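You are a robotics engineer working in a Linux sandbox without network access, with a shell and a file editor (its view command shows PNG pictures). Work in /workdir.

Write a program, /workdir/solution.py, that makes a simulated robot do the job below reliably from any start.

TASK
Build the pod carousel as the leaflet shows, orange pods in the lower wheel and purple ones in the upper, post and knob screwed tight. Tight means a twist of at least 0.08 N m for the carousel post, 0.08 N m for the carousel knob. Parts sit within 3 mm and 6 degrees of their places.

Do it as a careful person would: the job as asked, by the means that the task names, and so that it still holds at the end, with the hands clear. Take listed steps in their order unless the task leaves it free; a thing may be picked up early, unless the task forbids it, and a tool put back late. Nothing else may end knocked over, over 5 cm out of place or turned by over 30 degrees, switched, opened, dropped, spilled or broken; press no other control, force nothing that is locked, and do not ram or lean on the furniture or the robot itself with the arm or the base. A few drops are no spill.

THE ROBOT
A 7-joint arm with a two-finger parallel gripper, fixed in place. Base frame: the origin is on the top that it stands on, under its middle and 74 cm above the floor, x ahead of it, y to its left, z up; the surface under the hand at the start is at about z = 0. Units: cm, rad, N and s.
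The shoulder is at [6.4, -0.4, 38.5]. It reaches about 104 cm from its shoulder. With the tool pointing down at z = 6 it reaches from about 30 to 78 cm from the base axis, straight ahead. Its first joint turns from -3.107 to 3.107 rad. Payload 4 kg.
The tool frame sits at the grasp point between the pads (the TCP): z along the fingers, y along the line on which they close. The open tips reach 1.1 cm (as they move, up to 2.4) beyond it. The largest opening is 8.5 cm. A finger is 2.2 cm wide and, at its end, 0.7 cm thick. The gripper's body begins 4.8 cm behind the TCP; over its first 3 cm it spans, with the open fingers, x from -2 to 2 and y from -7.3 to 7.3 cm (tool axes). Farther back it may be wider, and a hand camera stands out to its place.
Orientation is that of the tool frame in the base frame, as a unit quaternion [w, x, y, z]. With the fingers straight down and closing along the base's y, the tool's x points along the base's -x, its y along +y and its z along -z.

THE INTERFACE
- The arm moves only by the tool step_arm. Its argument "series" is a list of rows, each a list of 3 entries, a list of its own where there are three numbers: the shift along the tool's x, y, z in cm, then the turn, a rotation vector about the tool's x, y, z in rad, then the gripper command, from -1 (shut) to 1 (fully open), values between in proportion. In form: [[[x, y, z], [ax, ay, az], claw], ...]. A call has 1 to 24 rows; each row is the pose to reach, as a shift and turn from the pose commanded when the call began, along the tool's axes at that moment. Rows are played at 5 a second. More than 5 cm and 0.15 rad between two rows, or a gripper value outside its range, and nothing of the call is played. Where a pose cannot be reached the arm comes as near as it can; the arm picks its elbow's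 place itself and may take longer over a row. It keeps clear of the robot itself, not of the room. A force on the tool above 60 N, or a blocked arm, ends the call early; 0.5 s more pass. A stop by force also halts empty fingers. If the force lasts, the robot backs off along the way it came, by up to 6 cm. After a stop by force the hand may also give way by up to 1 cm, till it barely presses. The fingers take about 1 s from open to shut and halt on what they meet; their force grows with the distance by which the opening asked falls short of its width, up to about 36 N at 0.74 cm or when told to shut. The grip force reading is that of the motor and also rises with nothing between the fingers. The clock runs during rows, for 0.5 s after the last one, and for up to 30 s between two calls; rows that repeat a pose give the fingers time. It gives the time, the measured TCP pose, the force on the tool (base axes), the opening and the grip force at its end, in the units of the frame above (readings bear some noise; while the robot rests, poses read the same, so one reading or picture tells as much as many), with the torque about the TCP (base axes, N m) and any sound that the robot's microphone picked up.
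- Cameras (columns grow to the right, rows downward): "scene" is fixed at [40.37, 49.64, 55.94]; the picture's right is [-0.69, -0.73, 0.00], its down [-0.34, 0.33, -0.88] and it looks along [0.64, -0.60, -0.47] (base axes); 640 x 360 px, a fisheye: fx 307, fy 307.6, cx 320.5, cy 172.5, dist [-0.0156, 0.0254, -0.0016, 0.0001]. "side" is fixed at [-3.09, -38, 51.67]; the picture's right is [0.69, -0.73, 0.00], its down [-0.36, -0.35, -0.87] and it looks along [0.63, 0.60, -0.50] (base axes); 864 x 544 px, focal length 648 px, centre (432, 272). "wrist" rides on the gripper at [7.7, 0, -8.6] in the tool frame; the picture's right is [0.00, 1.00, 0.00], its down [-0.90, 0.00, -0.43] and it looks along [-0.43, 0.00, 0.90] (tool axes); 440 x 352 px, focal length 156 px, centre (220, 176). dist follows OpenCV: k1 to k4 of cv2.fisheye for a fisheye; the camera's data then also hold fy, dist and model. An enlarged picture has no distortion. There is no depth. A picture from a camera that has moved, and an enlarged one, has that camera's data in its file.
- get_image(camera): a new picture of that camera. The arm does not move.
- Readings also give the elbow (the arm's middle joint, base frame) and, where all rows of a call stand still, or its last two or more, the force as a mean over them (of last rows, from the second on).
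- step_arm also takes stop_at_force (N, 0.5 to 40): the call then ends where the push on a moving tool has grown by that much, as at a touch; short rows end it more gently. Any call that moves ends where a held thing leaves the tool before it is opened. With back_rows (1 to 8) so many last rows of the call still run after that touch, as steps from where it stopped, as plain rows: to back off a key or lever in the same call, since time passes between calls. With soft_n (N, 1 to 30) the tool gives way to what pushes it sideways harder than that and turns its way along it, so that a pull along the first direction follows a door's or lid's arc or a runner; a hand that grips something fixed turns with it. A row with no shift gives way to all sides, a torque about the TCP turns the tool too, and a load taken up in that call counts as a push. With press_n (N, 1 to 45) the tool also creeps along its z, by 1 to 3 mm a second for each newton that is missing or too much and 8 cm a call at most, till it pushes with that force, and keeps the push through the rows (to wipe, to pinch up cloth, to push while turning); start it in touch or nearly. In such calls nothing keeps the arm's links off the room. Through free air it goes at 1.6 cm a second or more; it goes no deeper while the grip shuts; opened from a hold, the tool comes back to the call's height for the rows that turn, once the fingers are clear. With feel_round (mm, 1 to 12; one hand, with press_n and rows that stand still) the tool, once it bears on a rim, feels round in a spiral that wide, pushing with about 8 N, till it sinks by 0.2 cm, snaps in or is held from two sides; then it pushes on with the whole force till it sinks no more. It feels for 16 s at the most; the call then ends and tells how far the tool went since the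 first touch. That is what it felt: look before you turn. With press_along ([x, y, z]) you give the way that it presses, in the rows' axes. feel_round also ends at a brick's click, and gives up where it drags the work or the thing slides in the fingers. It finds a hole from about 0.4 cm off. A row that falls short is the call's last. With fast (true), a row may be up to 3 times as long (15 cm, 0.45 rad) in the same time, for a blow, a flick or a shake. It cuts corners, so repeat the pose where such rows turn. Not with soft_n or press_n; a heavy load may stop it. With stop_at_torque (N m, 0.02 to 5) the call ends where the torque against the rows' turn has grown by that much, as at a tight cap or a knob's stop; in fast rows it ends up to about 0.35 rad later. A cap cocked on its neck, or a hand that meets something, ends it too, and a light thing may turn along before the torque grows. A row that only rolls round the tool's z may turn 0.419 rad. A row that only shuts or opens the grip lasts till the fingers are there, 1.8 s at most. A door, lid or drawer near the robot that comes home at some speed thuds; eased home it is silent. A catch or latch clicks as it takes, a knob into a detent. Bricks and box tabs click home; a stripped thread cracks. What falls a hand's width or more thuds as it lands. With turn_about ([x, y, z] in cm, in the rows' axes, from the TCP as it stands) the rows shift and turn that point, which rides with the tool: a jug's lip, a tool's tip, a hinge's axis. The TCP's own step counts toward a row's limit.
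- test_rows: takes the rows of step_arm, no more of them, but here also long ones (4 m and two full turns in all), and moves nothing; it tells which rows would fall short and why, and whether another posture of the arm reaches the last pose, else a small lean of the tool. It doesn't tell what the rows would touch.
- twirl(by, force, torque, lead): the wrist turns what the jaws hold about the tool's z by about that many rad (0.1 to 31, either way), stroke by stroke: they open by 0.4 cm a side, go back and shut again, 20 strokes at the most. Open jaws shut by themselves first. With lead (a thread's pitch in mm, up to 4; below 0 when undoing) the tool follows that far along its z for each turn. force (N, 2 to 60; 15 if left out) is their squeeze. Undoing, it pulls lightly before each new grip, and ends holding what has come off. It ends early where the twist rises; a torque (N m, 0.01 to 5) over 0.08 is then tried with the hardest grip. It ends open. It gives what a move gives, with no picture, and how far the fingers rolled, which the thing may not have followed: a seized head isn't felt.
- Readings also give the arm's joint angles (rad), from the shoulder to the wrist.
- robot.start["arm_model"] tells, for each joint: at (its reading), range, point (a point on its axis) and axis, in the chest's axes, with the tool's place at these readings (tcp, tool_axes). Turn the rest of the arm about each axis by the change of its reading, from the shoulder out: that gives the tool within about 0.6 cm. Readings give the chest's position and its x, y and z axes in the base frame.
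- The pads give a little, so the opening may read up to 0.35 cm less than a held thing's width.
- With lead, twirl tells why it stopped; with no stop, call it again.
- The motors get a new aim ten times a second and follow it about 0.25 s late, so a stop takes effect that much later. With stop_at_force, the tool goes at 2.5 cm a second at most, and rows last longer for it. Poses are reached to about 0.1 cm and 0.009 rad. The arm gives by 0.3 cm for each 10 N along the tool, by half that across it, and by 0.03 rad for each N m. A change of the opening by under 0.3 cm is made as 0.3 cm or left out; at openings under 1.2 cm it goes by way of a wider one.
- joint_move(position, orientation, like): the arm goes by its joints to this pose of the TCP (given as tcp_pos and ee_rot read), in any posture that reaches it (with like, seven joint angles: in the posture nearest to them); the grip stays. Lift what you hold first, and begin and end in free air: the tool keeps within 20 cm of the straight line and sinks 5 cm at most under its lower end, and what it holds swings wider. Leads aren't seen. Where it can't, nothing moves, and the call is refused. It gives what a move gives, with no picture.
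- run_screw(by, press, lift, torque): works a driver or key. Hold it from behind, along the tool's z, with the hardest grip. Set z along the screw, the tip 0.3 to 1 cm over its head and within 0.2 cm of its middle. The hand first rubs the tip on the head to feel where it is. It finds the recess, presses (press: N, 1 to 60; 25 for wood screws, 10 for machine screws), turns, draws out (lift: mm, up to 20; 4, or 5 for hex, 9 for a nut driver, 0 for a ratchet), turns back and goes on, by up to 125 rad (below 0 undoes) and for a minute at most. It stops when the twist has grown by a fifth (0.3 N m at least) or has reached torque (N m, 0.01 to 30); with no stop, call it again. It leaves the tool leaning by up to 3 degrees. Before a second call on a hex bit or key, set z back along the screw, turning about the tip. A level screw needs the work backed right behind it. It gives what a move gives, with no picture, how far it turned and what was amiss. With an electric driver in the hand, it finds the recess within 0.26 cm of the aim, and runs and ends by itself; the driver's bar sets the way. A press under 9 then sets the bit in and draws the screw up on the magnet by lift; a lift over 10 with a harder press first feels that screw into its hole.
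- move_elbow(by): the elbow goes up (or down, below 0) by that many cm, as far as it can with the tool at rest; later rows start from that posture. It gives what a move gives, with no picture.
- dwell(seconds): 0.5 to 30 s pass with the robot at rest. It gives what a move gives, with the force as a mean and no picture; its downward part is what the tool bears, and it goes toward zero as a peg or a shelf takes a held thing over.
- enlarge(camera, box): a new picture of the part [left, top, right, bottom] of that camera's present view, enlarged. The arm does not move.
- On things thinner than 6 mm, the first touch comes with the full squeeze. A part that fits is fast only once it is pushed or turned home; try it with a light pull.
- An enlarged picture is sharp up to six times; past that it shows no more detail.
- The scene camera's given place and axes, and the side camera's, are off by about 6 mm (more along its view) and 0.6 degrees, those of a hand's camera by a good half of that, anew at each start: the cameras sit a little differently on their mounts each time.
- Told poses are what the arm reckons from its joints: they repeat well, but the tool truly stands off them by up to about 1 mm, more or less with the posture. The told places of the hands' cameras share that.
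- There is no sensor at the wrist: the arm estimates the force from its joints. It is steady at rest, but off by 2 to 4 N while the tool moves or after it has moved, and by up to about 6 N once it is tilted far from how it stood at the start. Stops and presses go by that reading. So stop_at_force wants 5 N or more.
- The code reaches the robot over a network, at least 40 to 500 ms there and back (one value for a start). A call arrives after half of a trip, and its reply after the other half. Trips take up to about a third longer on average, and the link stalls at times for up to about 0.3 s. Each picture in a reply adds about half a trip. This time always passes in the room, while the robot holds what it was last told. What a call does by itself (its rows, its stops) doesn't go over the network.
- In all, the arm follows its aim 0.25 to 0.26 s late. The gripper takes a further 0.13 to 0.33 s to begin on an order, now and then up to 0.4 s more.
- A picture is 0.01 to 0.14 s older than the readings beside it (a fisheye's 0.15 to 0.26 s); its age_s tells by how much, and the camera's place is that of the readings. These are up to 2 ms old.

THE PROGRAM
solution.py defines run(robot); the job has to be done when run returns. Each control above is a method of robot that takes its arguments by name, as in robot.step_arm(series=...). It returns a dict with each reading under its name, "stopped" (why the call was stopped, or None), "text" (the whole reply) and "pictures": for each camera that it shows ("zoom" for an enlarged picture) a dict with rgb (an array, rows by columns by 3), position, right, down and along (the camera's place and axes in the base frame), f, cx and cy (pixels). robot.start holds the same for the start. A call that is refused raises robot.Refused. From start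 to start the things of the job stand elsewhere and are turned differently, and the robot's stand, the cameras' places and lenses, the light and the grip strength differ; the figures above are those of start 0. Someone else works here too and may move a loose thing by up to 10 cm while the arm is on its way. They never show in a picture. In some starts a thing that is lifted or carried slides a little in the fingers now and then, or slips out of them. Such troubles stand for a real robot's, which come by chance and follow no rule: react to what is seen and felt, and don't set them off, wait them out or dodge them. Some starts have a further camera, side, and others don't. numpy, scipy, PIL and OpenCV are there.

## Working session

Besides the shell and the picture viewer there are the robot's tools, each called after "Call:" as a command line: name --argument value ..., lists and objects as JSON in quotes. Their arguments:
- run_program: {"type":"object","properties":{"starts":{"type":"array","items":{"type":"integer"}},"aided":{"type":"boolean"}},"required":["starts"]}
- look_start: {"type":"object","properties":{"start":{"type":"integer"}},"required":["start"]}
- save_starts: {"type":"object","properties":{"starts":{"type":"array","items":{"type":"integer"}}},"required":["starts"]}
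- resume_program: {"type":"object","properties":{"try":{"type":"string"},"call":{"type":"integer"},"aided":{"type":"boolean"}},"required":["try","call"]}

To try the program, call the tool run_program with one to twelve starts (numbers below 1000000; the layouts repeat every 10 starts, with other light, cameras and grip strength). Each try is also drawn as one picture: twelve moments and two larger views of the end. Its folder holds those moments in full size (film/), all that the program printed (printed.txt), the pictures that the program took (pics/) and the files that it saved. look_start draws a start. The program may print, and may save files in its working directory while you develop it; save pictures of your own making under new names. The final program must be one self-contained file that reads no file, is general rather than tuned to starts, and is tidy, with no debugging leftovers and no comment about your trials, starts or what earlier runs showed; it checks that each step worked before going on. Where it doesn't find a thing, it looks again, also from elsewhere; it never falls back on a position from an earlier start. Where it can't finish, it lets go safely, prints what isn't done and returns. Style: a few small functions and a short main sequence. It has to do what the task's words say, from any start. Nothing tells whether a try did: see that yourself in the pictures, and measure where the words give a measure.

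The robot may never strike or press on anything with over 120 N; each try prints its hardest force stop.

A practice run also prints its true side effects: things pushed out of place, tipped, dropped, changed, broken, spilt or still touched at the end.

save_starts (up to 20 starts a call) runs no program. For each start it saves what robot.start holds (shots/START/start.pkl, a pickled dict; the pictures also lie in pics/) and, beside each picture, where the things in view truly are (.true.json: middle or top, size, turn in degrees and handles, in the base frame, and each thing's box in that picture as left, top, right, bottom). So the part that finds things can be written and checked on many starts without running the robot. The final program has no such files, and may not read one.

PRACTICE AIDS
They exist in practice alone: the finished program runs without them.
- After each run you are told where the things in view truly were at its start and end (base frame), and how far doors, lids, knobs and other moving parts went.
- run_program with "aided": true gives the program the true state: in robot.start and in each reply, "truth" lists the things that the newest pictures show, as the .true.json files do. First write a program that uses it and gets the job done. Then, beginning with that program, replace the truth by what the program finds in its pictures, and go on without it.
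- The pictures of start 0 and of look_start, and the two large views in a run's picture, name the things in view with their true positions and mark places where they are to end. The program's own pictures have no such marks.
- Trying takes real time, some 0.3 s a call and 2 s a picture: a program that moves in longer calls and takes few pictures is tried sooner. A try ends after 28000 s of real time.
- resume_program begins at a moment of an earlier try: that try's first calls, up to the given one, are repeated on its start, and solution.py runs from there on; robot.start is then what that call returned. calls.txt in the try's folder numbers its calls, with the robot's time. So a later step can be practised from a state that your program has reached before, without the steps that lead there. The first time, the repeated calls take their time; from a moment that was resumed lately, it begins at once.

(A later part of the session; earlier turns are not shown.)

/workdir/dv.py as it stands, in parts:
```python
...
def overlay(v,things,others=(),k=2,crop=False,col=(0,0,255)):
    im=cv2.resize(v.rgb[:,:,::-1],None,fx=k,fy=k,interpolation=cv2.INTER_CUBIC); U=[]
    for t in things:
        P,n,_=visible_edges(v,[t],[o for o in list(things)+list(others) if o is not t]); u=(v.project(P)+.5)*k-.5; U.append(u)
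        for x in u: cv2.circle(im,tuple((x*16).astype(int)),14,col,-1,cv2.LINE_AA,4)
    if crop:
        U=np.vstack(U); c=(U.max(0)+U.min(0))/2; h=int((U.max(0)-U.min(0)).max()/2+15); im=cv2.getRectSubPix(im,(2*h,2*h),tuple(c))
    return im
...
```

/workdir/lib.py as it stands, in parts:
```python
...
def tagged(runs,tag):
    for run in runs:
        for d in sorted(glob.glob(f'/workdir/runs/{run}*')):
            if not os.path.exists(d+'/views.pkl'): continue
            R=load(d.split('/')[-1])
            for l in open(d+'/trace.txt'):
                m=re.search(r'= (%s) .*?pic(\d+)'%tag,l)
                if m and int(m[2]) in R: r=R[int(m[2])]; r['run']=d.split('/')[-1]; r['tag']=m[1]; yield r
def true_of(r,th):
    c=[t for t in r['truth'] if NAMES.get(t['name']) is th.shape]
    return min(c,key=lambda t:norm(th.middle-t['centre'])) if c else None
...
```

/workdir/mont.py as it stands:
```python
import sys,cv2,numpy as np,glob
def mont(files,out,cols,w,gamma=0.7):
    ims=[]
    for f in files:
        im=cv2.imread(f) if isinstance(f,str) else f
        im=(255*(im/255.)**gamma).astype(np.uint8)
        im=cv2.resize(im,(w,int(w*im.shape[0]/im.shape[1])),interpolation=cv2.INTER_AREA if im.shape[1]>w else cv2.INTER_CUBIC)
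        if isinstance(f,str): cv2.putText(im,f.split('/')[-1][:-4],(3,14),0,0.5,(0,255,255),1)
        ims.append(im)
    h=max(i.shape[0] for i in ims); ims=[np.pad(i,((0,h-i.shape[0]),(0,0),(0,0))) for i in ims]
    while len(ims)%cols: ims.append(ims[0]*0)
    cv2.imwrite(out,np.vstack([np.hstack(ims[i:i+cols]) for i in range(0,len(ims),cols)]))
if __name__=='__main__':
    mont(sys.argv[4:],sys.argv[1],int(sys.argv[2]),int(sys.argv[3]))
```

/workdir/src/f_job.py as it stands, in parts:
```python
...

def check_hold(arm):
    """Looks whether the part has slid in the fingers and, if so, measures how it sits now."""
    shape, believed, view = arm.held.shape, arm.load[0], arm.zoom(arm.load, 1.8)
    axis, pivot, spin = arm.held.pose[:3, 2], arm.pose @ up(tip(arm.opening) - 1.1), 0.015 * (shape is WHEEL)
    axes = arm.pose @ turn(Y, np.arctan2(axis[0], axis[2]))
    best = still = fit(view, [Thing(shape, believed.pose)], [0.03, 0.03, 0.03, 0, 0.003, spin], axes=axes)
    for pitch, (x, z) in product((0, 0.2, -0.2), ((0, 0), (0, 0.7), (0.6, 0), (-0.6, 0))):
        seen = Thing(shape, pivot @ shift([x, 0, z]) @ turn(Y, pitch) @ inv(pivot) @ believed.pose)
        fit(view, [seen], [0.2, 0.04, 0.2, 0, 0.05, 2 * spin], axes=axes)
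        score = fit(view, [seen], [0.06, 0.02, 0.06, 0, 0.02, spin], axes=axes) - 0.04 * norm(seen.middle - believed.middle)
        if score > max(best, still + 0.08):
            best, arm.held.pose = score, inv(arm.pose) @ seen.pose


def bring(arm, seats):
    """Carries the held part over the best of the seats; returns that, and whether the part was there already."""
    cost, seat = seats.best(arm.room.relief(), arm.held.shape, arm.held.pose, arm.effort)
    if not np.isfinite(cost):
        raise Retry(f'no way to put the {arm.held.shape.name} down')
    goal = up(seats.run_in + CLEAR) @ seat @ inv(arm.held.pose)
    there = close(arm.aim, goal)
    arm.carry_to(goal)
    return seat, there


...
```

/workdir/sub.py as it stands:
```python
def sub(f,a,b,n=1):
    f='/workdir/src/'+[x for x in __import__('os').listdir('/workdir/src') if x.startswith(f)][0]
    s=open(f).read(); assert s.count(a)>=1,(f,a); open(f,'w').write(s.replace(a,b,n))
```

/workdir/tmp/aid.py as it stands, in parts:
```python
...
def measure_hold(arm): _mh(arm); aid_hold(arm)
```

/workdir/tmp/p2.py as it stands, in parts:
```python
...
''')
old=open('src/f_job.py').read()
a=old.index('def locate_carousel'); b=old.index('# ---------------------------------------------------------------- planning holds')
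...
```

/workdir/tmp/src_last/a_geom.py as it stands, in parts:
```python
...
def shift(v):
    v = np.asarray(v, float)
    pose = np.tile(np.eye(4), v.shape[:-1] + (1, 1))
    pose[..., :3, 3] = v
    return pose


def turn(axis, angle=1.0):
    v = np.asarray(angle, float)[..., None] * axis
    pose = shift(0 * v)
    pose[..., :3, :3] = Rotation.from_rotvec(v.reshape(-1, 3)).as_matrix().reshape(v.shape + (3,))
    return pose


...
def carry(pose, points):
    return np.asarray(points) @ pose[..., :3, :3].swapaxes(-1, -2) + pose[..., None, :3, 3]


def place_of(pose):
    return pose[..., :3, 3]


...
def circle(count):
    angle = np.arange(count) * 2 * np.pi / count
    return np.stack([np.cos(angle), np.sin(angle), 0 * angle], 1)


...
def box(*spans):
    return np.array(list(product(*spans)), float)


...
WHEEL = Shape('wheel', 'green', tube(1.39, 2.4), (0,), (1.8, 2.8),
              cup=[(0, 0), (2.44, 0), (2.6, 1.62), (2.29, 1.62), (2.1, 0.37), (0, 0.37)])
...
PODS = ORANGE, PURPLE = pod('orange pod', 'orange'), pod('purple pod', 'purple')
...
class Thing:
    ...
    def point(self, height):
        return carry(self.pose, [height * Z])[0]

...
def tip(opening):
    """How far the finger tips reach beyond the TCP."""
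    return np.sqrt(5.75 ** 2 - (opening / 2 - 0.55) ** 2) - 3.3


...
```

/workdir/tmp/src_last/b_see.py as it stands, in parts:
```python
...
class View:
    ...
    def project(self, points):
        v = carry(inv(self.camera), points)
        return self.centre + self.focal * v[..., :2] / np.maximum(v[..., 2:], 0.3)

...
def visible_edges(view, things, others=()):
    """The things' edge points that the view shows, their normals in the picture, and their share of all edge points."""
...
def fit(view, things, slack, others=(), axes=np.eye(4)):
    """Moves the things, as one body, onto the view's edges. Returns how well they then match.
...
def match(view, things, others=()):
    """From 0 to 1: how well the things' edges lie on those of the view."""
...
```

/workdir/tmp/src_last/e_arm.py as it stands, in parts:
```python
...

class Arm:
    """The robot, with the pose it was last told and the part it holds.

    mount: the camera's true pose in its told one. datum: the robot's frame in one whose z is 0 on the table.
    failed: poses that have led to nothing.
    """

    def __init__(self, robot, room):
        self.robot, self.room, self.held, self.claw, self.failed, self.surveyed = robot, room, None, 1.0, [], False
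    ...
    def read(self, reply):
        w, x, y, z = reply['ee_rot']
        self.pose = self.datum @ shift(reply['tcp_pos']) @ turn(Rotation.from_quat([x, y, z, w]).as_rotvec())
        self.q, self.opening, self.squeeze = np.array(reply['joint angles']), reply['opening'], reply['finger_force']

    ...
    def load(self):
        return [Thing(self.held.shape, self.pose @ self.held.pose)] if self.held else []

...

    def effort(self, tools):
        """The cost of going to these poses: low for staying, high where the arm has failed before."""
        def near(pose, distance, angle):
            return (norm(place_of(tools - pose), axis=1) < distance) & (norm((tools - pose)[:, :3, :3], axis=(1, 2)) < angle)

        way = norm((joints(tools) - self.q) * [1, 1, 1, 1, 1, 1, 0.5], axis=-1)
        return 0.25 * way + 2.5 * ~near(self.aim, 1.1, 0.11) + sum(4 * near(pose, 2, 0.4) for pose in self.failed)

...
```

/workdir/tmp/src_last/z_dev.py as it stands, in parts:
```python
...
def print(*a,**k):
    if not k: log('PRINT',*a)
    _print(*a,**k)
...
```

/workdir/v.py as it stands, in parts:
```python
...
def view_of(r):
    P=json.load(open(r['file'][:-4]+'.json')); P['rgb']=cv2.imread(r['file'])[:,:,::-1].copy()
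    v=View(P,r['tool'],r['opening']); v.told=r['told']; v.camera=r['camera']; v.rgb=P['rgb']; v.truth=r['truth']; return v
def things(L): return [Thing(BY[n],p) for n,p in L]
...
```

```bash
cd /workdir && awk '($1>=150 && $1<=160) || ($1>=323 && $1<=340)' runs/020_start103/trace.txt | cut -c1-230; grep -n "REFUSED" runs/020_start103/trace.txt | awk -F: '{print $2 $3}' | cut -c1-200 | sed -n '1,14p'; awk '$1>=616 && $1<=622' runs/020_start103/trace.txt | cut -c1-300
```

```text
150 410   . step_ stop_at_force=7 p [89.53 27.63  8.45] F [ 0.8 -0.7  1.7] o 6.4 g 0.1 
151 412   . step_ stop_at_force=7 p [89.53 27.67  4.42] F [-0.5 -0.5  0.9] o 6.4 g 0.1 
152 414   . step_  p [89.5  27.63  4.45] F [0.5 1.  2.7] o 4.84 g 17.0 
153 416   . step_  p [89.51 27.72  7.  ] F [ 0.2 -0.3  0.5] o 4.84 g 16.8 
153 416  mount
153 416   bring
154 417    . step_  p [89.49 27.61 13.85] F [-0.1  0.   0.7] o 4.84 g 16.9 
155 419    TRUTH hazelnut coffee pod [71.2, 25.7, 2.2] tilt 83 nearest known [72.9, 37.3, 2.2]
155 419    . joint  p [81.51 27.44 13.73] F [-0.5 -0.7  1.8] o 4.56 g 0.1 the held thing left the tool; the commanded pose is now the measured one ## stopped: the held thing left the tool; the commanded pose is now the measured on
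155 419   !! bring Retry the orange pod left the fingers
155 419  !! mount Retry the orange pod left the fingers
155 419  PRINT Trying again: the orange pod left the fingers
155 419  ======== advance 4 orange pod cpu 40
155 419  look_after <orange pod [81.83 27.51 11.4 ] m0.00>
155 419   look_round [81.83 27.51  0.  ]
156 422    TRUTH hazelnut coffee pod [58.1, 26.2, 2.1] tilt 82 nearest known [71.2, 25.7, 2.2]
156 422    . joint  p [69.87 31.69 19.44] F [ 0.1 -0.5 -0.6] o 4.56 g 0.1 
158 422  ======== advance 4 orange pod cpu 41
158 422  in_the_way
158 422  approach orange pod None
158 422   search orange pod
158 422   = search <orange pod [80.78 34.96  2.21] m0.75> 
158 422   plan_grasp <orange pod [80.78 34.96  2.21] m0.75> 6
158 422   = plan_grasp [80.48 34.53  4.6 ] yaw55 lean30 o6.4 
159 428   . joint  p [73.62 33.74 13.56] F [-0.7  0.8  0.3] o 4.56 g 0.0 
160 432   TRUTH hazelnut coffee pod [89.0, 32.7, 2.2] tilt 0 nearest known [90.3, 27.7, 2.2]
160 432   . joint  p [80.5  34.53 11.53] F [-0.2  0.8  0.7] o 4.56 g 0.2 
323 739    . step_  p [49.01 41.15 10.09] F [ 1.1 -1.1 -1. ] o 5.6 g 0.0 
323 739  ======== advance 5 orange pod cpu 82
323 739  in_the_way
323 739  approach orange pod None
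323 739   search orange pod
323 739   = search <orange pod [49.5 40.5  2.1] m0.50> 
323 739   plan_grasp <orange pod [49.5 40.5  2.1] m0.50> 6
323 739   = plan_grasp [48.57 41.64  3.35] yaw129 lean0 o6.4 
324 740   . step_  p [48.94 41.13 11.97] F [ 0.4 -0.2 -0.9] o 5.6 g 0.0 
325 744   . joint  p [48.58 41.73 11.98] F [ 0.4 -0.4  1.7] o 5.6 g 0.1 
326 744   . step_  p [48.58 41.69 10.3 ] F [-0.7 -1.4  0.1] o 5.6 g 0.0 
327 746   . step_  p [48.56 41.66 10.29] F [-0.4 -1.3 -0.4] o 6.4 g 0.0 
327 746   confirm <orange pod [49.5 40.5  2.1] m0.50>
329 746   = confirm <orange pod [49.6  40.54  2.1 ] m0.50> pic94 m0.50 err[-0.    0.04  0.  ] tilt 82/82
329 746   plan_grasp <orange pod [49.6  40.54  2.1 ] m0.50> 6
329 746   = plan_grasp [48.7  41.71  3.35] yaw127 lean0 o6.4 
329 746  = approach (<orange pod [49.6  40.54  2.1 ] m0.50>, [48.7  41.71  3.35] yaw127 lean0 o6.4) 
329 746  take <orange pod [49.6  40.54  2.1 ] m0.50> [48.7  41.71  3.35] yaw127 lean0 o6.4
330 750   . step_ stop_at_force=7 p [48.69 41.73  7.29] F [-0.8 -1.8 -0.2] o 6.4 g 0.1 
331 753   . step_ stop_at_force=7 p [48.66 41.71  3.3 ] F [1.4 0.4 1.4] o 6.4 g 0.1 
332 754   . step_  p [48.71 41.72  3.31] F [0.4 0.8 0.6] o 4.84 g 18.0 
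333 755   . step_  p [48.74 41.61  5.79] F [ 1.3  0.1 -1.9] o 4.84 g 17.1 
333 755  mount
333 755   bring
334 757    . step_  p [48.67 41.66 19.95] F [-1.8 -0.8 -1. ] o 4.84 g 17.5 
335 760    . joint  p [44.35 54.95 12.47] F [ 0.1 -2.5 -0.4] o 4.84 g 17.4 
335 760    INJECT drop <orange pod [44.6  54.04 10.83] m0.00>
338 766    TRUTH hazelnut coffee pod [-9.0, 28.8, -71.8] tilt 180 nearest known [38.6, 29.1, 2.2]
338 766    . joint  p [45.82 55.3   8.  ] F [-0.1  0.2 -1. ] o 4.48 g 0.1 
338 766   !! bring Retry the orange pod left the fingers
338 766  !! mount Retry the orange pod left the fingers
338 766  PRINT Trying again: the orange pod left the fingers
338 766  ======== advance 5 orange pod cpu 85
338 766  look_after <orange pod [45.62 54.87  6.17] m0.00>
338 766   look_round [45.62 54.87  0.  ]
339 768    . joint  p [38.85 55.45 14.29] F [ 0.6 -1.   0.4] o 4.48 g 0.0 
340 771    . joint  p [39.04 43.4  22.89] F [-0.7 -1.4  0.3] o 4.48 g 0.1 
546 1277     REFUSED joint_move [ 3.12 54.2   7.52] [ 1.95  1.4   0.    0.78  0.61  1.62 -2.49] [ 1.53  1.16  0.04  1.    0.4   1.11 -1.5 ] it found no way ther
548 1280     REFUSED joint_move [ 3.12 54.2   7.52] [ 1.95  1.4   0.    0.78  0.61  1.62 -2.49] [ 1.75  1.28  0.04  0.89  0.48  1.36 -1.98] it found no way ther
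550 1281     REFUSED joint_move [ 3.12 54.2   7.52] [ 1.95  1.4   0.    0.78  0.61  1.62 -2.49] [ 1.85  1.34  0.01  0.84  0.55  1.49 -2.24] it found no way ther
551 1281     REFUSED joint_move [ 5.24 55.28  7.37] [ 1.9   1.37  0.01  0.81  0.58  1.55 -2.36] [ 1.85  1.34  0.01  0.84  0.55  1.49 -2.24] it found no way ther
553 1283     REFUSED joint_move [ 3.12 54.2   7.52] [ 1.95  1.4   0.    0.78  0.61  1.62 -2.49] [ 1.88  1.37 -0.06  0.82  0.64  1.56 -2.39] it found no way ther
567 1321     REFUSED joint_move [11.57 32.84 19.5 ] [ 1.75  0.54  0.    2.06  0.51  0.84 -2.5 ] [ 1.16  0.48 -0.01  2.06  0.35  0.79 -0.98] it found no way ther
569 1324     REFUSED joint_move [11.57 32.84 19.5 ] [ 1.75  0.54  0.    2.06  0.51  0.84 -2.5 ] [ 1.47  0.51  0.02  2.06  0.42  0.81 -1.72] it found no way ther
571 1327     REFUSED joint_move [11.57 32.84 19.5 ] [ 1.75  0.54  0.    2.06  0.51  0.84 -2.5 ] [ 1.63  0.53  0.04  2.06  0.45  0.82 -2.09] it found no way ther
573 1328     REFUSED joint_move [11.57 32.84 19.5 ] [ 1.75  0.54  0.    2.06  0.51  0.84 -2.5 ] [ 1.7   0.53  0.05  2.06  0.46  0.82 -2.27] it found no way ther
612 1419     REFUSED joint_move [-15.95  38.1    7.52] [ 2.22  1.39  0.    0.81  0.18  1.79 -2.95] [ 1.52  0.87  0.    1.56  0.05  1.35 -1.51] it found no way ther
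614 1422     REFUSED joint_move [-15.95  38.1    7.52] [ 2.22  1.39  0.    0.81  0.18  1.79 -2.95] [ 1.87  1.13  0.02  1.19  0.1   1.57 -2.22] it found no way ther
615 1422     REFUSED joint_move [-9.18 39.74 10.1 ] [ 2.04  1.26  0.01  1.    0.14  1.68 -2.59] [ 1.87  1.13  0.02  1.19  0.1   1.57 -2.22] it found no way ther
616 1422     REFUSED joint_move [-5.74 39.87 11.38] [ 1.96  1.19  0.01  1.09  0.12  1.63 -2.4 ] [ 1.87  1.13  0.02  1.19  0.1   1.57 -2.22] it found no way ther
618 1424     REFUSED joint_move [-9.18 39.74 10.1 ] [ 2.04  1.26  0.01  1.    0.14  1.68 -2.59] [ 1.89  1.2  -0.13  1.09  0.23  1.64 -2.48] it found no way ther
616 1422     REFUSED joint_move [-5.74 39.87 11.38] [ 1.96  1.19  0.01  1.09  0.12  1.63 -2.4 ] [ 1.87  1.13  0.02  1.19  0.1   1.57 -2.22] it found no way ther
617 1424     . step_  p [-5.77 39.88 11.37] F [ 2.4 -1.7  0.6] o 6.4 g 0.0 
618 1424     REFUSED joint_move [-9.18 39.74 10.1 ] [ 2.04  1.26  0.01  1.    0.14  1.68 -2.59] [ 1.89  1.2  -0.13  1.09  0.23  1.64 -2.48] it found no way ther
619 1426     . step_  p [-9.21 39.7  10.1 ] F [ 0.1 -1.5 -0.1] o 6.4 g 0.1 
620 1426     REFUSED joint_move [-15.95  38.1    7.52] [ 2.22  1.39  0.    0.81  0.18  1.79 -2.95] [ 1.89  1.3  -0.38  0.99  0.43  1.74 -2.78] it found no way ther
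621 1426     REFUSED joint_move [-12.31  38.9    8.4 ] [ 2.05  1.35 -0.19  0.9   0.3   1.77 -2.87] [ 1.89  1.3  -0.38  0.99  0.43  1.74 -2.78] it found no way ther
622 1428     . step_  p [-11.6   39.05   8.77] F [-0.2 -0.7  0.5] o 6.4 g 0.0 
622 1428    !! look_round Retry the arm found no way
622 1428   !! search Retry the arm found no way
622 1428  !! approach Retry the arm found no way
622 1428  PRINT Trying again: the arm found no way
622 1428  ======== advance 6 orange pod cpu 224
622 1428  in_the_way
622 1428  approach orange pod None
622 1428   search orange pod
622 1428    look_round [54.5 39.5  0. ]
```

View /workdir/runs/020_start103/film.png

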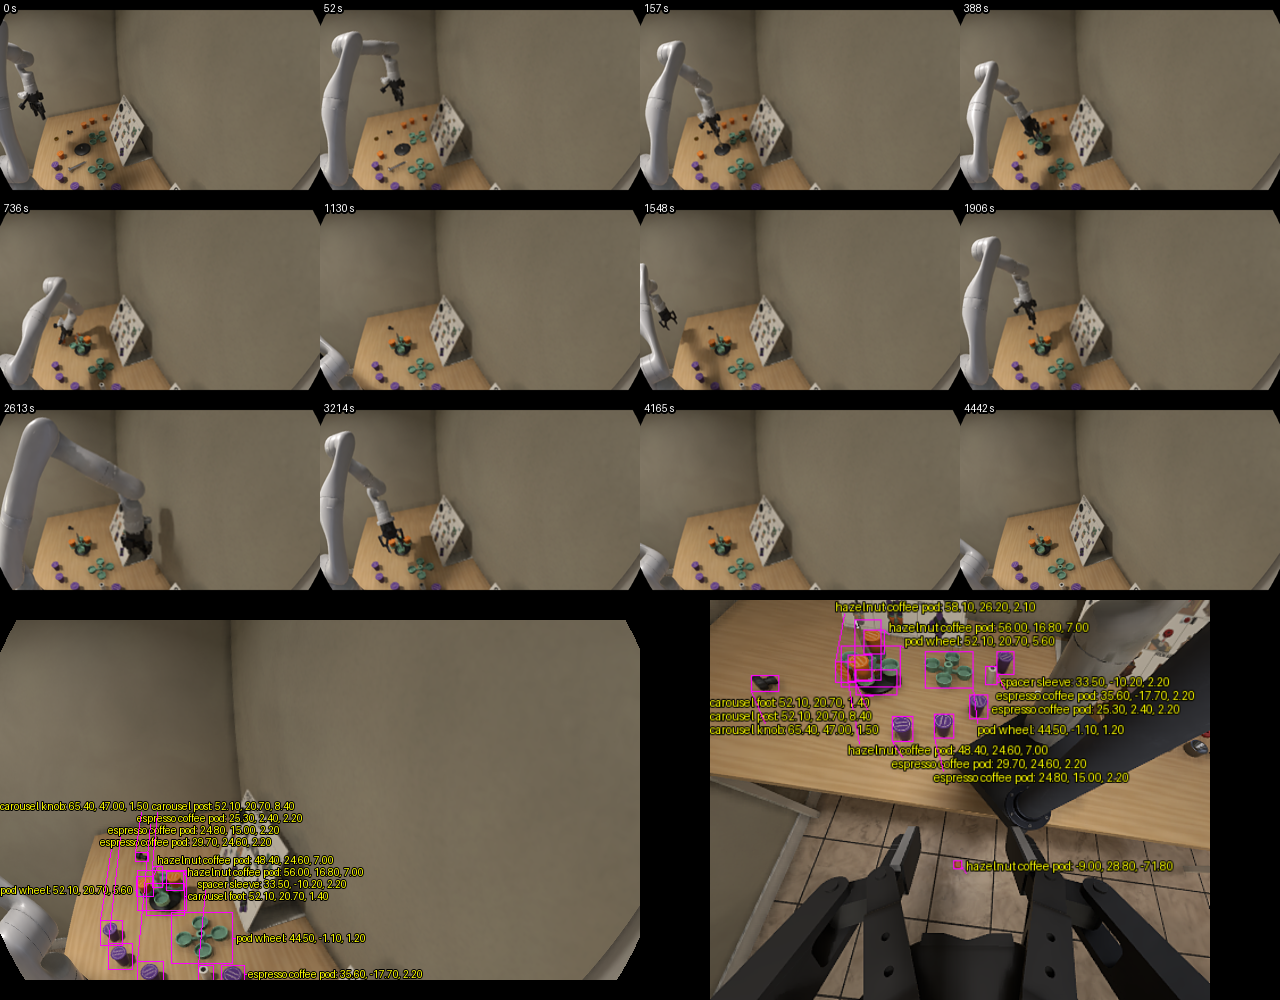

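```bash
cd /workdir && export OMP_NUM_THREADS=1; cat sub.py dv.py sl.py; cat > tmp/t50.py <<'E'
exec(open('/workdir/lib.py').read())
import time
class A: pass
def mk(r):
    v=view_of(r); a=A(); a.pose=r['tool']; a.opening=r['opening']; a.zoom=lambda *k:v
    th=things(r['load'])[0]; a.held=Thing(th.shape,inv(a.pose)@th.pose)
    A.load=property(lambda s:[Thing(s.held.shape,s.pose@s.held.pose)]); a.room=A(); a.room.wood=r['wood']; a.room.stack=things(r['stack']); return a,v
def e(a,r):
    th=a.load[0]; t=true_of(r,th)
    return norm(th.middle-t['centre']), np.degrees(np.arccos(th.pose[2,2].clip(-1,1)))-t.get('tilt',0)
if __name__=='__main__':
  n=0;t0=time.time()
  for r in tagged(['019','020'],'check_hold'):
    if not r['load']: continue
    a,v=mk(r); old=a.held.pose.copy(); e0=e(a,r); s=match(v,a.load); check_hold(a); e1=e(a,r); n+=1
    if e0[0]>.4 or abs(e0[1])>6 or abs(a.held.pose-old).max()>1e-6: print(r['run'],r['pic'],a.held.shape.name,'before %.2f %.0f m%.2f'%(*e0,s),' after %.2f %.0f m%.2f'%(*e1,match(v,a.load)),'BAD' if e1[0]>.45 or abs(e1[1])>7 else '')
  print(n,(time.time()-t0)/n)
E
python tmp/t50.py
```

```text
def sub(f,a,b,n=1):
    f='/workdir/src/'+[x for x in __import__('os').listdir('/workdir/src') if x.startswith(f)][0]
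    s=open(f).read(); assert s.count(a)>=1,(f,a); open(f,'w').write(s.replace(a,b,n))
import glob,pickle,sys,time,os
exec(''.join(open(f).read() for f in sorted(glob.glob('/workdir/src/[a-y]_*.py'))))
from mont import mont
np.set_printoptions(precision=3,suppress=True,linewidth=170)
def mkview(e,mount=np.eye(4)):
    T=shift(e['p']); T[:3,:3]=e['R']; v=View(e['pic'],T,e['opening'],mount); v.rgb=e['pic']['rgb']; v.truth=e['truth']; v.tag=e['tag']; return v
def overlay(v,things,others=(),k=2,crop=False,col=(0,0,255)):
    im=cv2.resize(v.rgb[:,:,::-1],None,fx=k,fy=k,interpolation=cv2.INTER_CUBIC); U=[]
    for t in things:
        P,n,_=visible_edges(v,[t],[o for o in list(things)+list(others) if o is not t]); u=(v.project(P)+.5)*k-.5; U.append(u)
        for x in u: cv2.circle(im,tuple((x*16).astype(int)),14,col,-1,cv2.LINE_AA,4)
    if crop:
        U=np.vstack(U); c=(U.max(0)+U.min(0))/2; h=int((U.max(0)-U.min(0)).max()/2+15); im=cv2.getRectSubPix(im,(2*h,2*h),tuple(c))
    return im
NAMES={'carousel foot':FOOT,'carousel post':POST,'brass bearing':BEARING,'pod wheel':WHEEL,'spacer sleeve':SLEEVE,'carousel knob':KNOB,'hazelnut coffee pod':ORANGE,'espresso coffee pod':PURPLE}
def logs(s): return pickle.load(open(f'/workdir/runs/008_start{s}/log.pkl','rb'))
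STARTS=(21,22,24,25,26,27,29)
"""true slides in the hand, per hold"""
exec(open('/workdir/v.py').read().split("if __name__")[0])
for run in sys.argv[1:]:
  for d in sorted(glob.glob(f'runs/{run}*')):
    R=pickle.load(open(d+'/views.pkl','rb')); ref=None; out=[]
    for r in R:
        if not r['load']: ref=None; continue
        n,p=r['load'][0]; th=Thing(BY[n],p); c=[t for t in r['truth'] if NAMES.get(t['name']) is th.shape]
        if not c: continue
        t=min(c,key=lambda t:norm(th.middle-t['centre'])); loc=carry(inv(r['tool']),[t['centre']])[0]
        if ref is None: ref=(loc,r['tool'][:3,:3].T@p[:3,2],r['pic']); last=loc; continue
        tilt=np.degrees(np.arccos((r['tool'][:3,:3]@ref[1])[2].clip(-1,1)))
        if (norm(loc-ref[0])>0.17 or abs(tilt-t.get('tilt',0))>2) and (norm(loc-last)>.12): out.append('%s pic%d>%d d%s tilt %.0f/%d'%(n,ref[2],r['pic'],(loc-ref[0]).round(2),tilt,t.get('tilt',0)))
        last=loc
    print(d[5:],'; '.join(out))
020_start101 26 post before 3.12 -0 m0.15  after 3.12 -0 m0.15 BAD
020_start102 30 post before 0.19 -7 m0.15  after 0.05 0 m0.47 
020_start102 116 purple pod before 0.13 -3 m0.24  after 0.18 -3 m0.80 
020_start102 137 purple pod before 0.10 -7 m0.20  after 0.14 -0 m0.79 
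020_start102 164 knob before 0.10 -2 m0.21  after 0.21 1 m0.57 
020_start103 71 orange pod before 0.15 -0 m0.21  after 0.10 -0 m0.63 
020_start103 103 orange pod before 0.14 0 m0.19  after 0.19 0 m0.70 
020_start104 76 sleeve before 0.12 0 m0.45  after 0.15 1 m0.59 
020_start104 108 knob before 0.23 0 m0.39  after 0.17 2 m0.59 
020_start105 26 post before 0.62 11 m0.18  after 0.05 -0 m0.40 
020_start105 50 bearing before 0.10 -21 m0.34  after 0.19 -1 m0.65 
020_start105 107 orange pod before 2.51 -52 m0.12  after 2.51 -52 m0.12 BAD
020_start106 77 orange pod before 3.24 -88 m0.23  after 2.30 -80 m0.45 BAD
020_start106 80 orange pod before 2.33 -80 m0.40  after 2.33 -80 m0.40 BAD
020_start107 78 wheel before 0.21 -14 m0.31  after 0.07 -1 m0.49 
020_start107 116 knob before 0.11 -1 m0.29  after 0.06 1 m0.59 
020_start109 112 knob before 0.11 4 m0.32  after 0.36 -1 m0.46 
020_start109 141 knob before 0.17 0 m0.18  after 0.12 0 m0.55 
166 1.149414303791092
```

```bash
cd /workdir && export OMP_NUM_THREADS=1; python v.py 020_start101 3 520 25 26 27 28 29 30; awk '$1>=45 && $1<=90' runs/020_start101/trace.txt | grep -v "\. joint\|^[0-9]* [0-9]* *[a-z_]* *$" | cut -c1-190 | head -60
```

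```text
45 81   = calibrate None mount [ 0.22  0.13 -0.12] [-0.01 -0.01 -0.41] datum -0.03 foot err[-0.07 -0.03  0.  ] tilt 0/0
45 81  = survey None <wheel [50.82 -4.95  1.2 ] m0.47>; <wheel [67.05 11.28  1.2 ] m0.45>; <purple pod [22.61 19.06  2.21] m0.63>; <orange pod [47.37 26.58  2.21] m0.59>; <knob [60.42 29.3  
45 81  ======== advance 1 post cpu 19
45 81  approach post None
45 81   search post
45 81   = search <post [36.17 21.13  1.12] m0.43> 
45 81   plan_grasp <post [36.17 21.13  1.12] m0.43> 6
45 81   = plan_grasp [36.04 21.14  2.87] yaw-6 lean30 o3.0 
49 104   . step_  p [36.04 21.1   9.93] F [-2.2  1.7  0.8] o 3.0 g 0.1 
49 104   confirm <post [36.17 21.13  1.12] m0.43>
51 104   = confirm <post [36.12 21.35  1.12] m0.57> pic25 m0.57 err[-0.18 -0.05  0.02] tilt 94/94
51 104   plan_grasp <post [36.12 21.35  1.12] m0.57> 6
51 104   = plan_grasp [35.99 21.36  2.87] yaw-4 lean30 o3.0 
51 104  = approach (<post [36.12 21.35  1.12] m0.57>, [35.99 21.36  2.87] yaw-4 lean30 o3.0) 
51 104  take <post [36.12 21.35  1.12] m0.57> [35.99 21.36  2.87] yaw-4 lean30 o3.0
52 107   . step_ stop_at_force=7 p [35.92 21.41  6.92] F [-1.9  1.   1.1] o 3.0 g 0.2 
53 109   . step_ stop_at_force=7 p [35.98 21.39  2.9 ] F [-1.8 -0.2  0. ] o 3.0 g 0.1 
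54 110   . step_  p [35.99 21.38  2.9 ] F [-1.5 -0.7 -0.2] o 1.4 g 23.7 
55 111   . step_  p [35.95 21.34  5.38] F [-1.7  0.  -0.9] o 1.4 g 24.0 
56 113    . step_  p [35.93 21.4  18.04] F [-1.5  0.5 -2.2] o 1.4 g 24.0 
59 120    . step_  p [38.82 31.98 10.18] F [-2.6 -3.4 23.1] o 1.37 g 23.7 
59 120   !! bring Retry the arm fell short
59 120  !! set_aside Retry the arm fell short
59 120  PRINT Trying again: the arm fell short
59 120  ======== advance 1 post cpu 21
61 122    . step_  p [52.54 32.97  9.69] F [-10.6  -1.2  22.3] o 1.4 g 24.2 
61 122   = bring ([52.5 34.5  0. ] yaw-86 lean180, False) 
62 122   = check_hold None pic26 m0.24 hold [-0.76  0.    1.58] axis [-0.9   0.   -0.44] err[-0.06  0.52  3.07] tilt 1/1
62 122   = bring ([52.5 34.5  0. ] yaw-86 lean180, True) 
62 122   lower [52.5 34.5  0. ] yaw-86 lean180 -1.00 7
63 125    . step_ stop_at_force=7 p [52.61 32.94  9.13] F [-2.6 -2.4 -0.6] o 1.37 g 24.5 stopped in row 4: the force on the tool changed by as much as was asked; the commanded pose now lies 
63 125   = lower 2.56 
63 125   release 7.00
64 126    . step_  p [52.68 32.92  9.2 ] F [-2.4 -2.4  0.4] o 2.21 g 0.1 
65 127    . step_  p [52.61 32.84 16.19] F [-2.2 -1.9  0.2] o 2.21 g 0.1 
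65 127  ======== advance 1 post cpu 22
65 127  approach post None
65 127   search post
65 127   = search <post [52.5  34.5   6.55] m0.50> 
65 127   plan_grasp <post [52.5  34.5   6.55] m0.50> 6
65 127   = plan_grasp [52.5  34.5  10.35] yaw18 lean0 o3.0 
66 129   . step_  p [52.57 32.82 20.06] F [-1.  -1.6  0.5] o 2.21 g 0.1 
69 135   . step_  p [52.51 34.47 17.35] F [-1.5  1.2 -0.5] o 2.21 g 0.0 
70 137   . step_  p [52.49 34.48 17.35] F [-2.   1.3 -0.3] o 3.0 g 0.1 
70 137   confirm <post [52.5  34.5   6.55] m0.50>
72 137   = confirm <post [52.55 34.23  6.55] m0.54> pic28 m0.54 err[-0.05  0.03  0.05] tilt 0/0
72 137   plan_grasp <post [52.55 34.23  6.55] m0.54> 6
72 137   = plan_grasp [52.55 34.23 10.35] yaw8 lean0 o3.0 
73 140   confirm <post [52.55 34.23  6.55] m0.54>
75 140   = confirm <post [52.55 34.21  6.55] m0.55> pic30 m0.55 err[-0.05  0.01  0.05] tilt 0/0
75 140   plan_grasp <post [52.55 34.21  6.55] m0.55> 6
75 140   = plan_grasp [52.55 34.21 10.35] yaw8 lean0 o3.0 
75 140  = approach (<post [52.55 34.21  6.55] m0.55>, [52.55 34.21 10.35] yaw8 lean0 o3.0) 
75 140  take <post [52.55 34.21  6.55] m0.55> [52.55 34.21 10.35] yaw8 lean0 o3.0
76 143   . step_ stop_at_force=7 p [52.54 34.22 14.37] F [-0.6  1.2 -0.4] o 3.0 g 0.1 
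77 146   . step_ stop_at_force=7 p [52.51 34.2  10.35] F [-0.8  0.7  1.2] o 3.0 g 0.0 
78 147   . step_  p [52.5  34.19 10.34] F [-0.8  0.8  1.3] o 1.4 g 23.2 
79 148   . step_  p [52.47 34.23 12.85] F [-1.8  1.3 -1. ] o 1.4 g 23.5 
80 149    TRUTH carousel knob [60.9, 29.9, 1.5] tilt 77 nearest known [60.5, 29.4, 1.5]
80 149    . step_  p [52.48 34.22 18.04] F [-1.6  0.5 -0.5] o 1.4 g 23.7 
```

View /workdir/tmp/a.png

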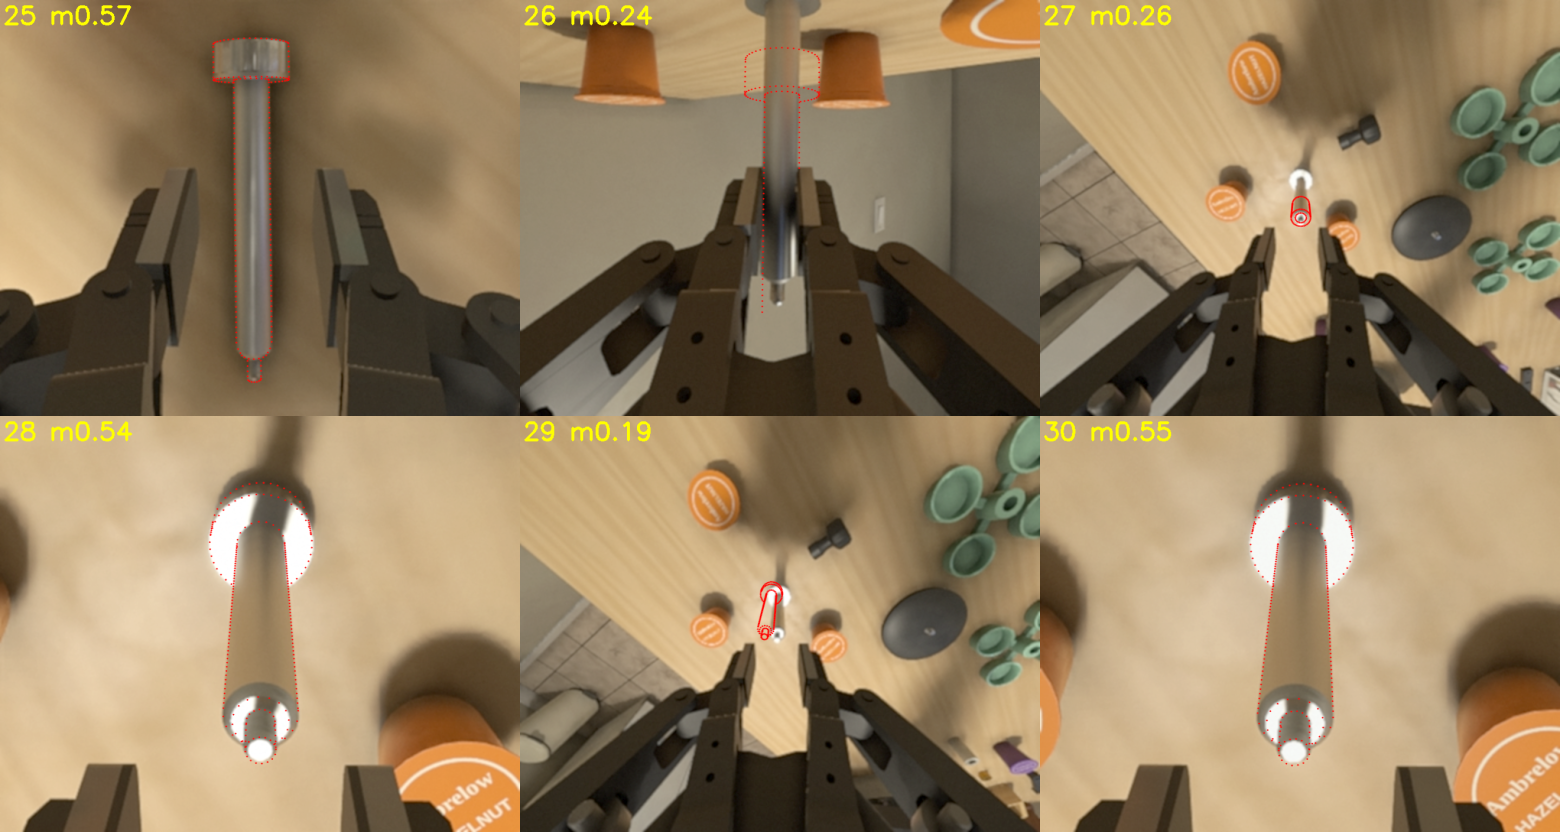

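```bash
cd /workdir && export OMP_NUM_THREADS=1; cp -r src tmp/src_021; cat > tmp/e50.py <<'E'
exec(open('sub.py').read())
s=open('src/f_job.py').read()
i,j=s.index('def check_hold(arm):'),s.index('def bring(arm, seats):')
open('src/f_job.py','w').write(s[:i]+s[j:])
sub('f','check_hold(arm)','arm.check_hold()',9)
sub('e','''    def effort(self, tools):''','''    def measure_hold(self, margin, moves):
        """Looks whether the held part has made one of these moves (a swing and two slides); returns the best match."""
        shape, believed, view = self.held.shape, self.load[0], self.zoom(self.load, margin)
        axis, spin = self.held.pose[:3, 2], 0.015 * (shape is WHEEL)
        axes = self.pose @ turn(Y, np.arctan2(axis[0], axis[2]))
        pinch = believed.point(shape.height) if shape in PODS else carry(self.pose, [(tip(self.opening) - 1.1) * Z])[0]
        pivot = shift(pinch - place_of(axes)) @ axes
        best = still = fit(view, [Thing(shape, believed.pose)], [0.03, 0.03, 0.03, 0, 0.003, spin], axes=axes)
        for swing, sideways, along in moves:
            move = pivot @ turn(Y, swing) @ shift([sideways, 0, along]) @ inv(pivot)
            seen = Thing(shape, move @ believed.pose)
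            if fit(view, [seen], [0.2, 0.04, 0.25, 0, 0.06, 2 * spin], axes=move @ axes) > 0.22:
                score = fit(view, [seen], [0.06, 0.02, 0.06, 0, 0.02, spin], axes=move @ axes)
                score -= 0.04 * min(norm(seen.middle - believed.middle), 1)
                if score > max(best, still + 0.08):
                    best, self.held.pose = score, inv(self.pose) @ seen.pose
        return best

    def check_hold(self):
        """Measures how the held part sits in the fingers now; returns how far it has moved there."""
        hull, reach = self.held.shape.hull, self.held.shape.height // 3
        before = carry(self.held.pose, hull)
        if self.measure_hold(1.8, [(swing, *slide) for swing in (0, 0.2, -0.2) for slide in SLIDES]) < 0.47:
            self.measure_hold(3.5, box(np.linspace(-1.75, 1.75, 15), [0], 0.9 * np.arange(-reach, reach + 1)))
        return norm(carry(self.held.pose, hull) - before, axis=1).max()

    def effort(self, tools):''')
sub('e','''class Arm:''','''SLIDES = [(0, 0), (0.6, 0), (-0.6, 0), (0, 0.65), (0, -0.65)]


class Arm:''')
E
python tmp/e50.py; cat > tmp/t50.py <<'E'
exec(open('/workdir/lib.py').read())
import time
def mk(r):
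    v=view_of(r); a=Arm.__new__(Arm); a.pose=r['tool']; a.opening=r['opening']; a.n=0
    def zoom(*k): a.n+=1; return v
    a.zoom=zoom
    th=things(r['load'])[0]; a.held=Thing(th.shape,inv(a.pose)@th.pose); return a,v
def e(a,r):
    th=a.load[0]; t=true_of(r,th)
    return norm(th.middle-t['centre']), np.degrees(np.arccos(th.pose[2,2].clip(-1,1)))-t.get('tilt',0)
if __name__=='__main__':
  n=0;t0=time.time();w=0
  for r in tagged(sys.argv[1:],'check_hold'):
    if not r['load']: continue
    a,v=mk(r); old=a.held.pose.copy(); e0=e(a,r); s=match(v,a.load); t1=time.time(); d=a.check_hold(); e1=e(a,r); n+=1; w+=a.n-1
    if e0[0]>.4 or abs(e0[1])>6 or d>0: print(r['run'],r['pic'],a.held.shape.name,'before %.2f %.0f m%.2f'%(*e0,s),' after %.2f %.0f m%.2f d%.1f n%d t%.1f'%(*e1,match(v,a.load),d,a.n,time.time()-t1),'BAD' if e1[0]>.45 or abs(e1[1])>7 else '',flush=True)
  print(n,w,(time.time()-t0)/n)
E
(python tmp/t50.py 019 '020_start10[0-3]' > tmp/o1.txt &  python tmp/t50.py '020_start10[4-9]' > tmp/o2.txt; wait); cat tmp/o1.txt tmp/o2.txt
```

```text
020_start101 26 post before 3.12 -0 m0.15  after 0.16 -0 m0.49 d3.2 n2 t8.0 
020_start101 67 orange pod before 0.29 -5 m0.31  after 0.23 1 m0.47 d0.6 n2 t5.6 
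020_start102 30 post before 0.19 -7 m0.15  after 0.05 0 m0.47 d1.0 n2 t11.9 
020_start102 116 purple pod before 0.13 -3 m0.24  after 0.20 -2 m0.80 d0.3 n1 t0.7 
020_start102 137 purple pod before 0.10 -7 m0.20  after 0.14 -0 m0.79 d0.4 n1 t0.7 
020_start102 164 knob before 0.10 -2 m0.21  after 0.21 1 m0.57 d0.4 n1 t1.2 
020_start103 71 orange pod before 0.15 -0 m0.21  after 0.11 -0 m0.63 d0.2 n1 t1.5 
020_start103 103 orange pod before 0.14 0 m0.19  after 0.19 0 m0.70 d0.2 n1 t1.2 
71 9 2.188651591959134
020_start104 76 sleeve before 0.12 0 m0.45  after 0.15 1 m0.59 d0.3 n1 t0.8 
020_start104 108 knob before 0.23 0 m0.39  after 0.17 2 m0.59 d0.4 n1 t0.9 
020_start105 26 post before 0.62 11 m0.18  after 3.73 51 m0.57 d7.7 n2 t9.4 BAD
020_start105 27 post before 0.06 0 m0.25  after 3.67 42 m0.59 d8.5 n2 t10.5 BAD
020_start105 50 bearing before 0.10 -21 m0.34  after 0.19 -1 m0.65 d0.8 n1 t0.9 
020_start105 82 orange pod before 0.24 -3 m0.24  after 1.60 22 m0.67 d3.0 n2 t4.3 BAD
020_start105 107 orange pod before 2.51 -52 m0.12  after 2.33 -30 m0.58 d2.9 n2 t4.6 BAD
020_start106 74 orange pod before 0.12 -0 m0.36  after 0.25 -3 m0.58 d0.4 n1 t1.2 
020_start106 77 orange pod before 3.24 -88 m0.23  after 0.10 0 m0.63 d7.0 n2 t5.0 
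020_start106 80 orange pod before 2.33 -80 m0.40  after 0.07 0 m0.59 d5.8 n2 t5.0 
020_start107 78 wheel before 0.21 -14 m0.31  after 0.07 -2 m0.49 d1.5 n1 t2.0 
020_start107 116 knob before 0.11 -1 m0.29  after 0.07 0 m0.59 d0.2 n1 t0.9 
020_start109 25 post before 0.03 1 m0.31  after 1.98 34 m0.57 d5.6 n2 t7.3 BAD
020_start109 65 orange pod before 0.27 -6 m0.25  after 1.56 -6 m0.49 d1.7 n2 t4.3 BAD
020_start109 112 knob before 0.11 4 m0.32  after 0.36 -1 m0.45 d0.5 n2 t4.2 
020_start109 141 knob before 0.17 0 m0.18  after 0.12 0 m0.55 d0.3 n1 t1.1 
95 13 2.0799379474238346<string>:373: RuntimeWarning: Mean of empty slice.
numpy/_core/_methods.py:144: RuntimeWarning: invalid value encountered in scalar divide
  ret = ret.dtype.type(ret / rcount)
```

```bash
cd /workdir && export OMP_NUM_THREADS=1; cat > tmp/t51.py <<'E'
exec(open('/workdir/tmp/t50.py').read().split("\nif __name__")[0])
ims=[]
for s in sys.argv[1:]:
    run,p=s.split(':'); r=load('020_start'+run)[int(p)]; a,v=mk(r); old=a.load; a.check_hold()
    im=overlay(v,a.load); P,_,sh=visible_edges(v,old)
    for x in (v.project(P)+.5)*2-.5: cv2.circle(im,tuple((x*16).astype(int)),14,(255,0,0),-1,cv2.LINE_AA,4)
    cv2.putText(im,'%s m%.2f sh%.2f/%.2f e%.1f'%(s,match(v,a.load),visible_edges(v,a.load)[2],sh,e(a,r)[0]),(5,40),0,1.2,(0,255,255),3); ims.append(im)
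mont(ims,'/workdir/tmp/a.png',3,520)
E
python tmp/t51.py 105:26 105:27 105:82 105:107 109:25 109:65
```

```text
<string>:373: RuntimeWarning: Mean of empty slice.
numpy/_core/_methods.py:144: RuntimeWarning: invalid value encountered in scalar divide
  ret = ret.dtype.type(ret / rcount)
```

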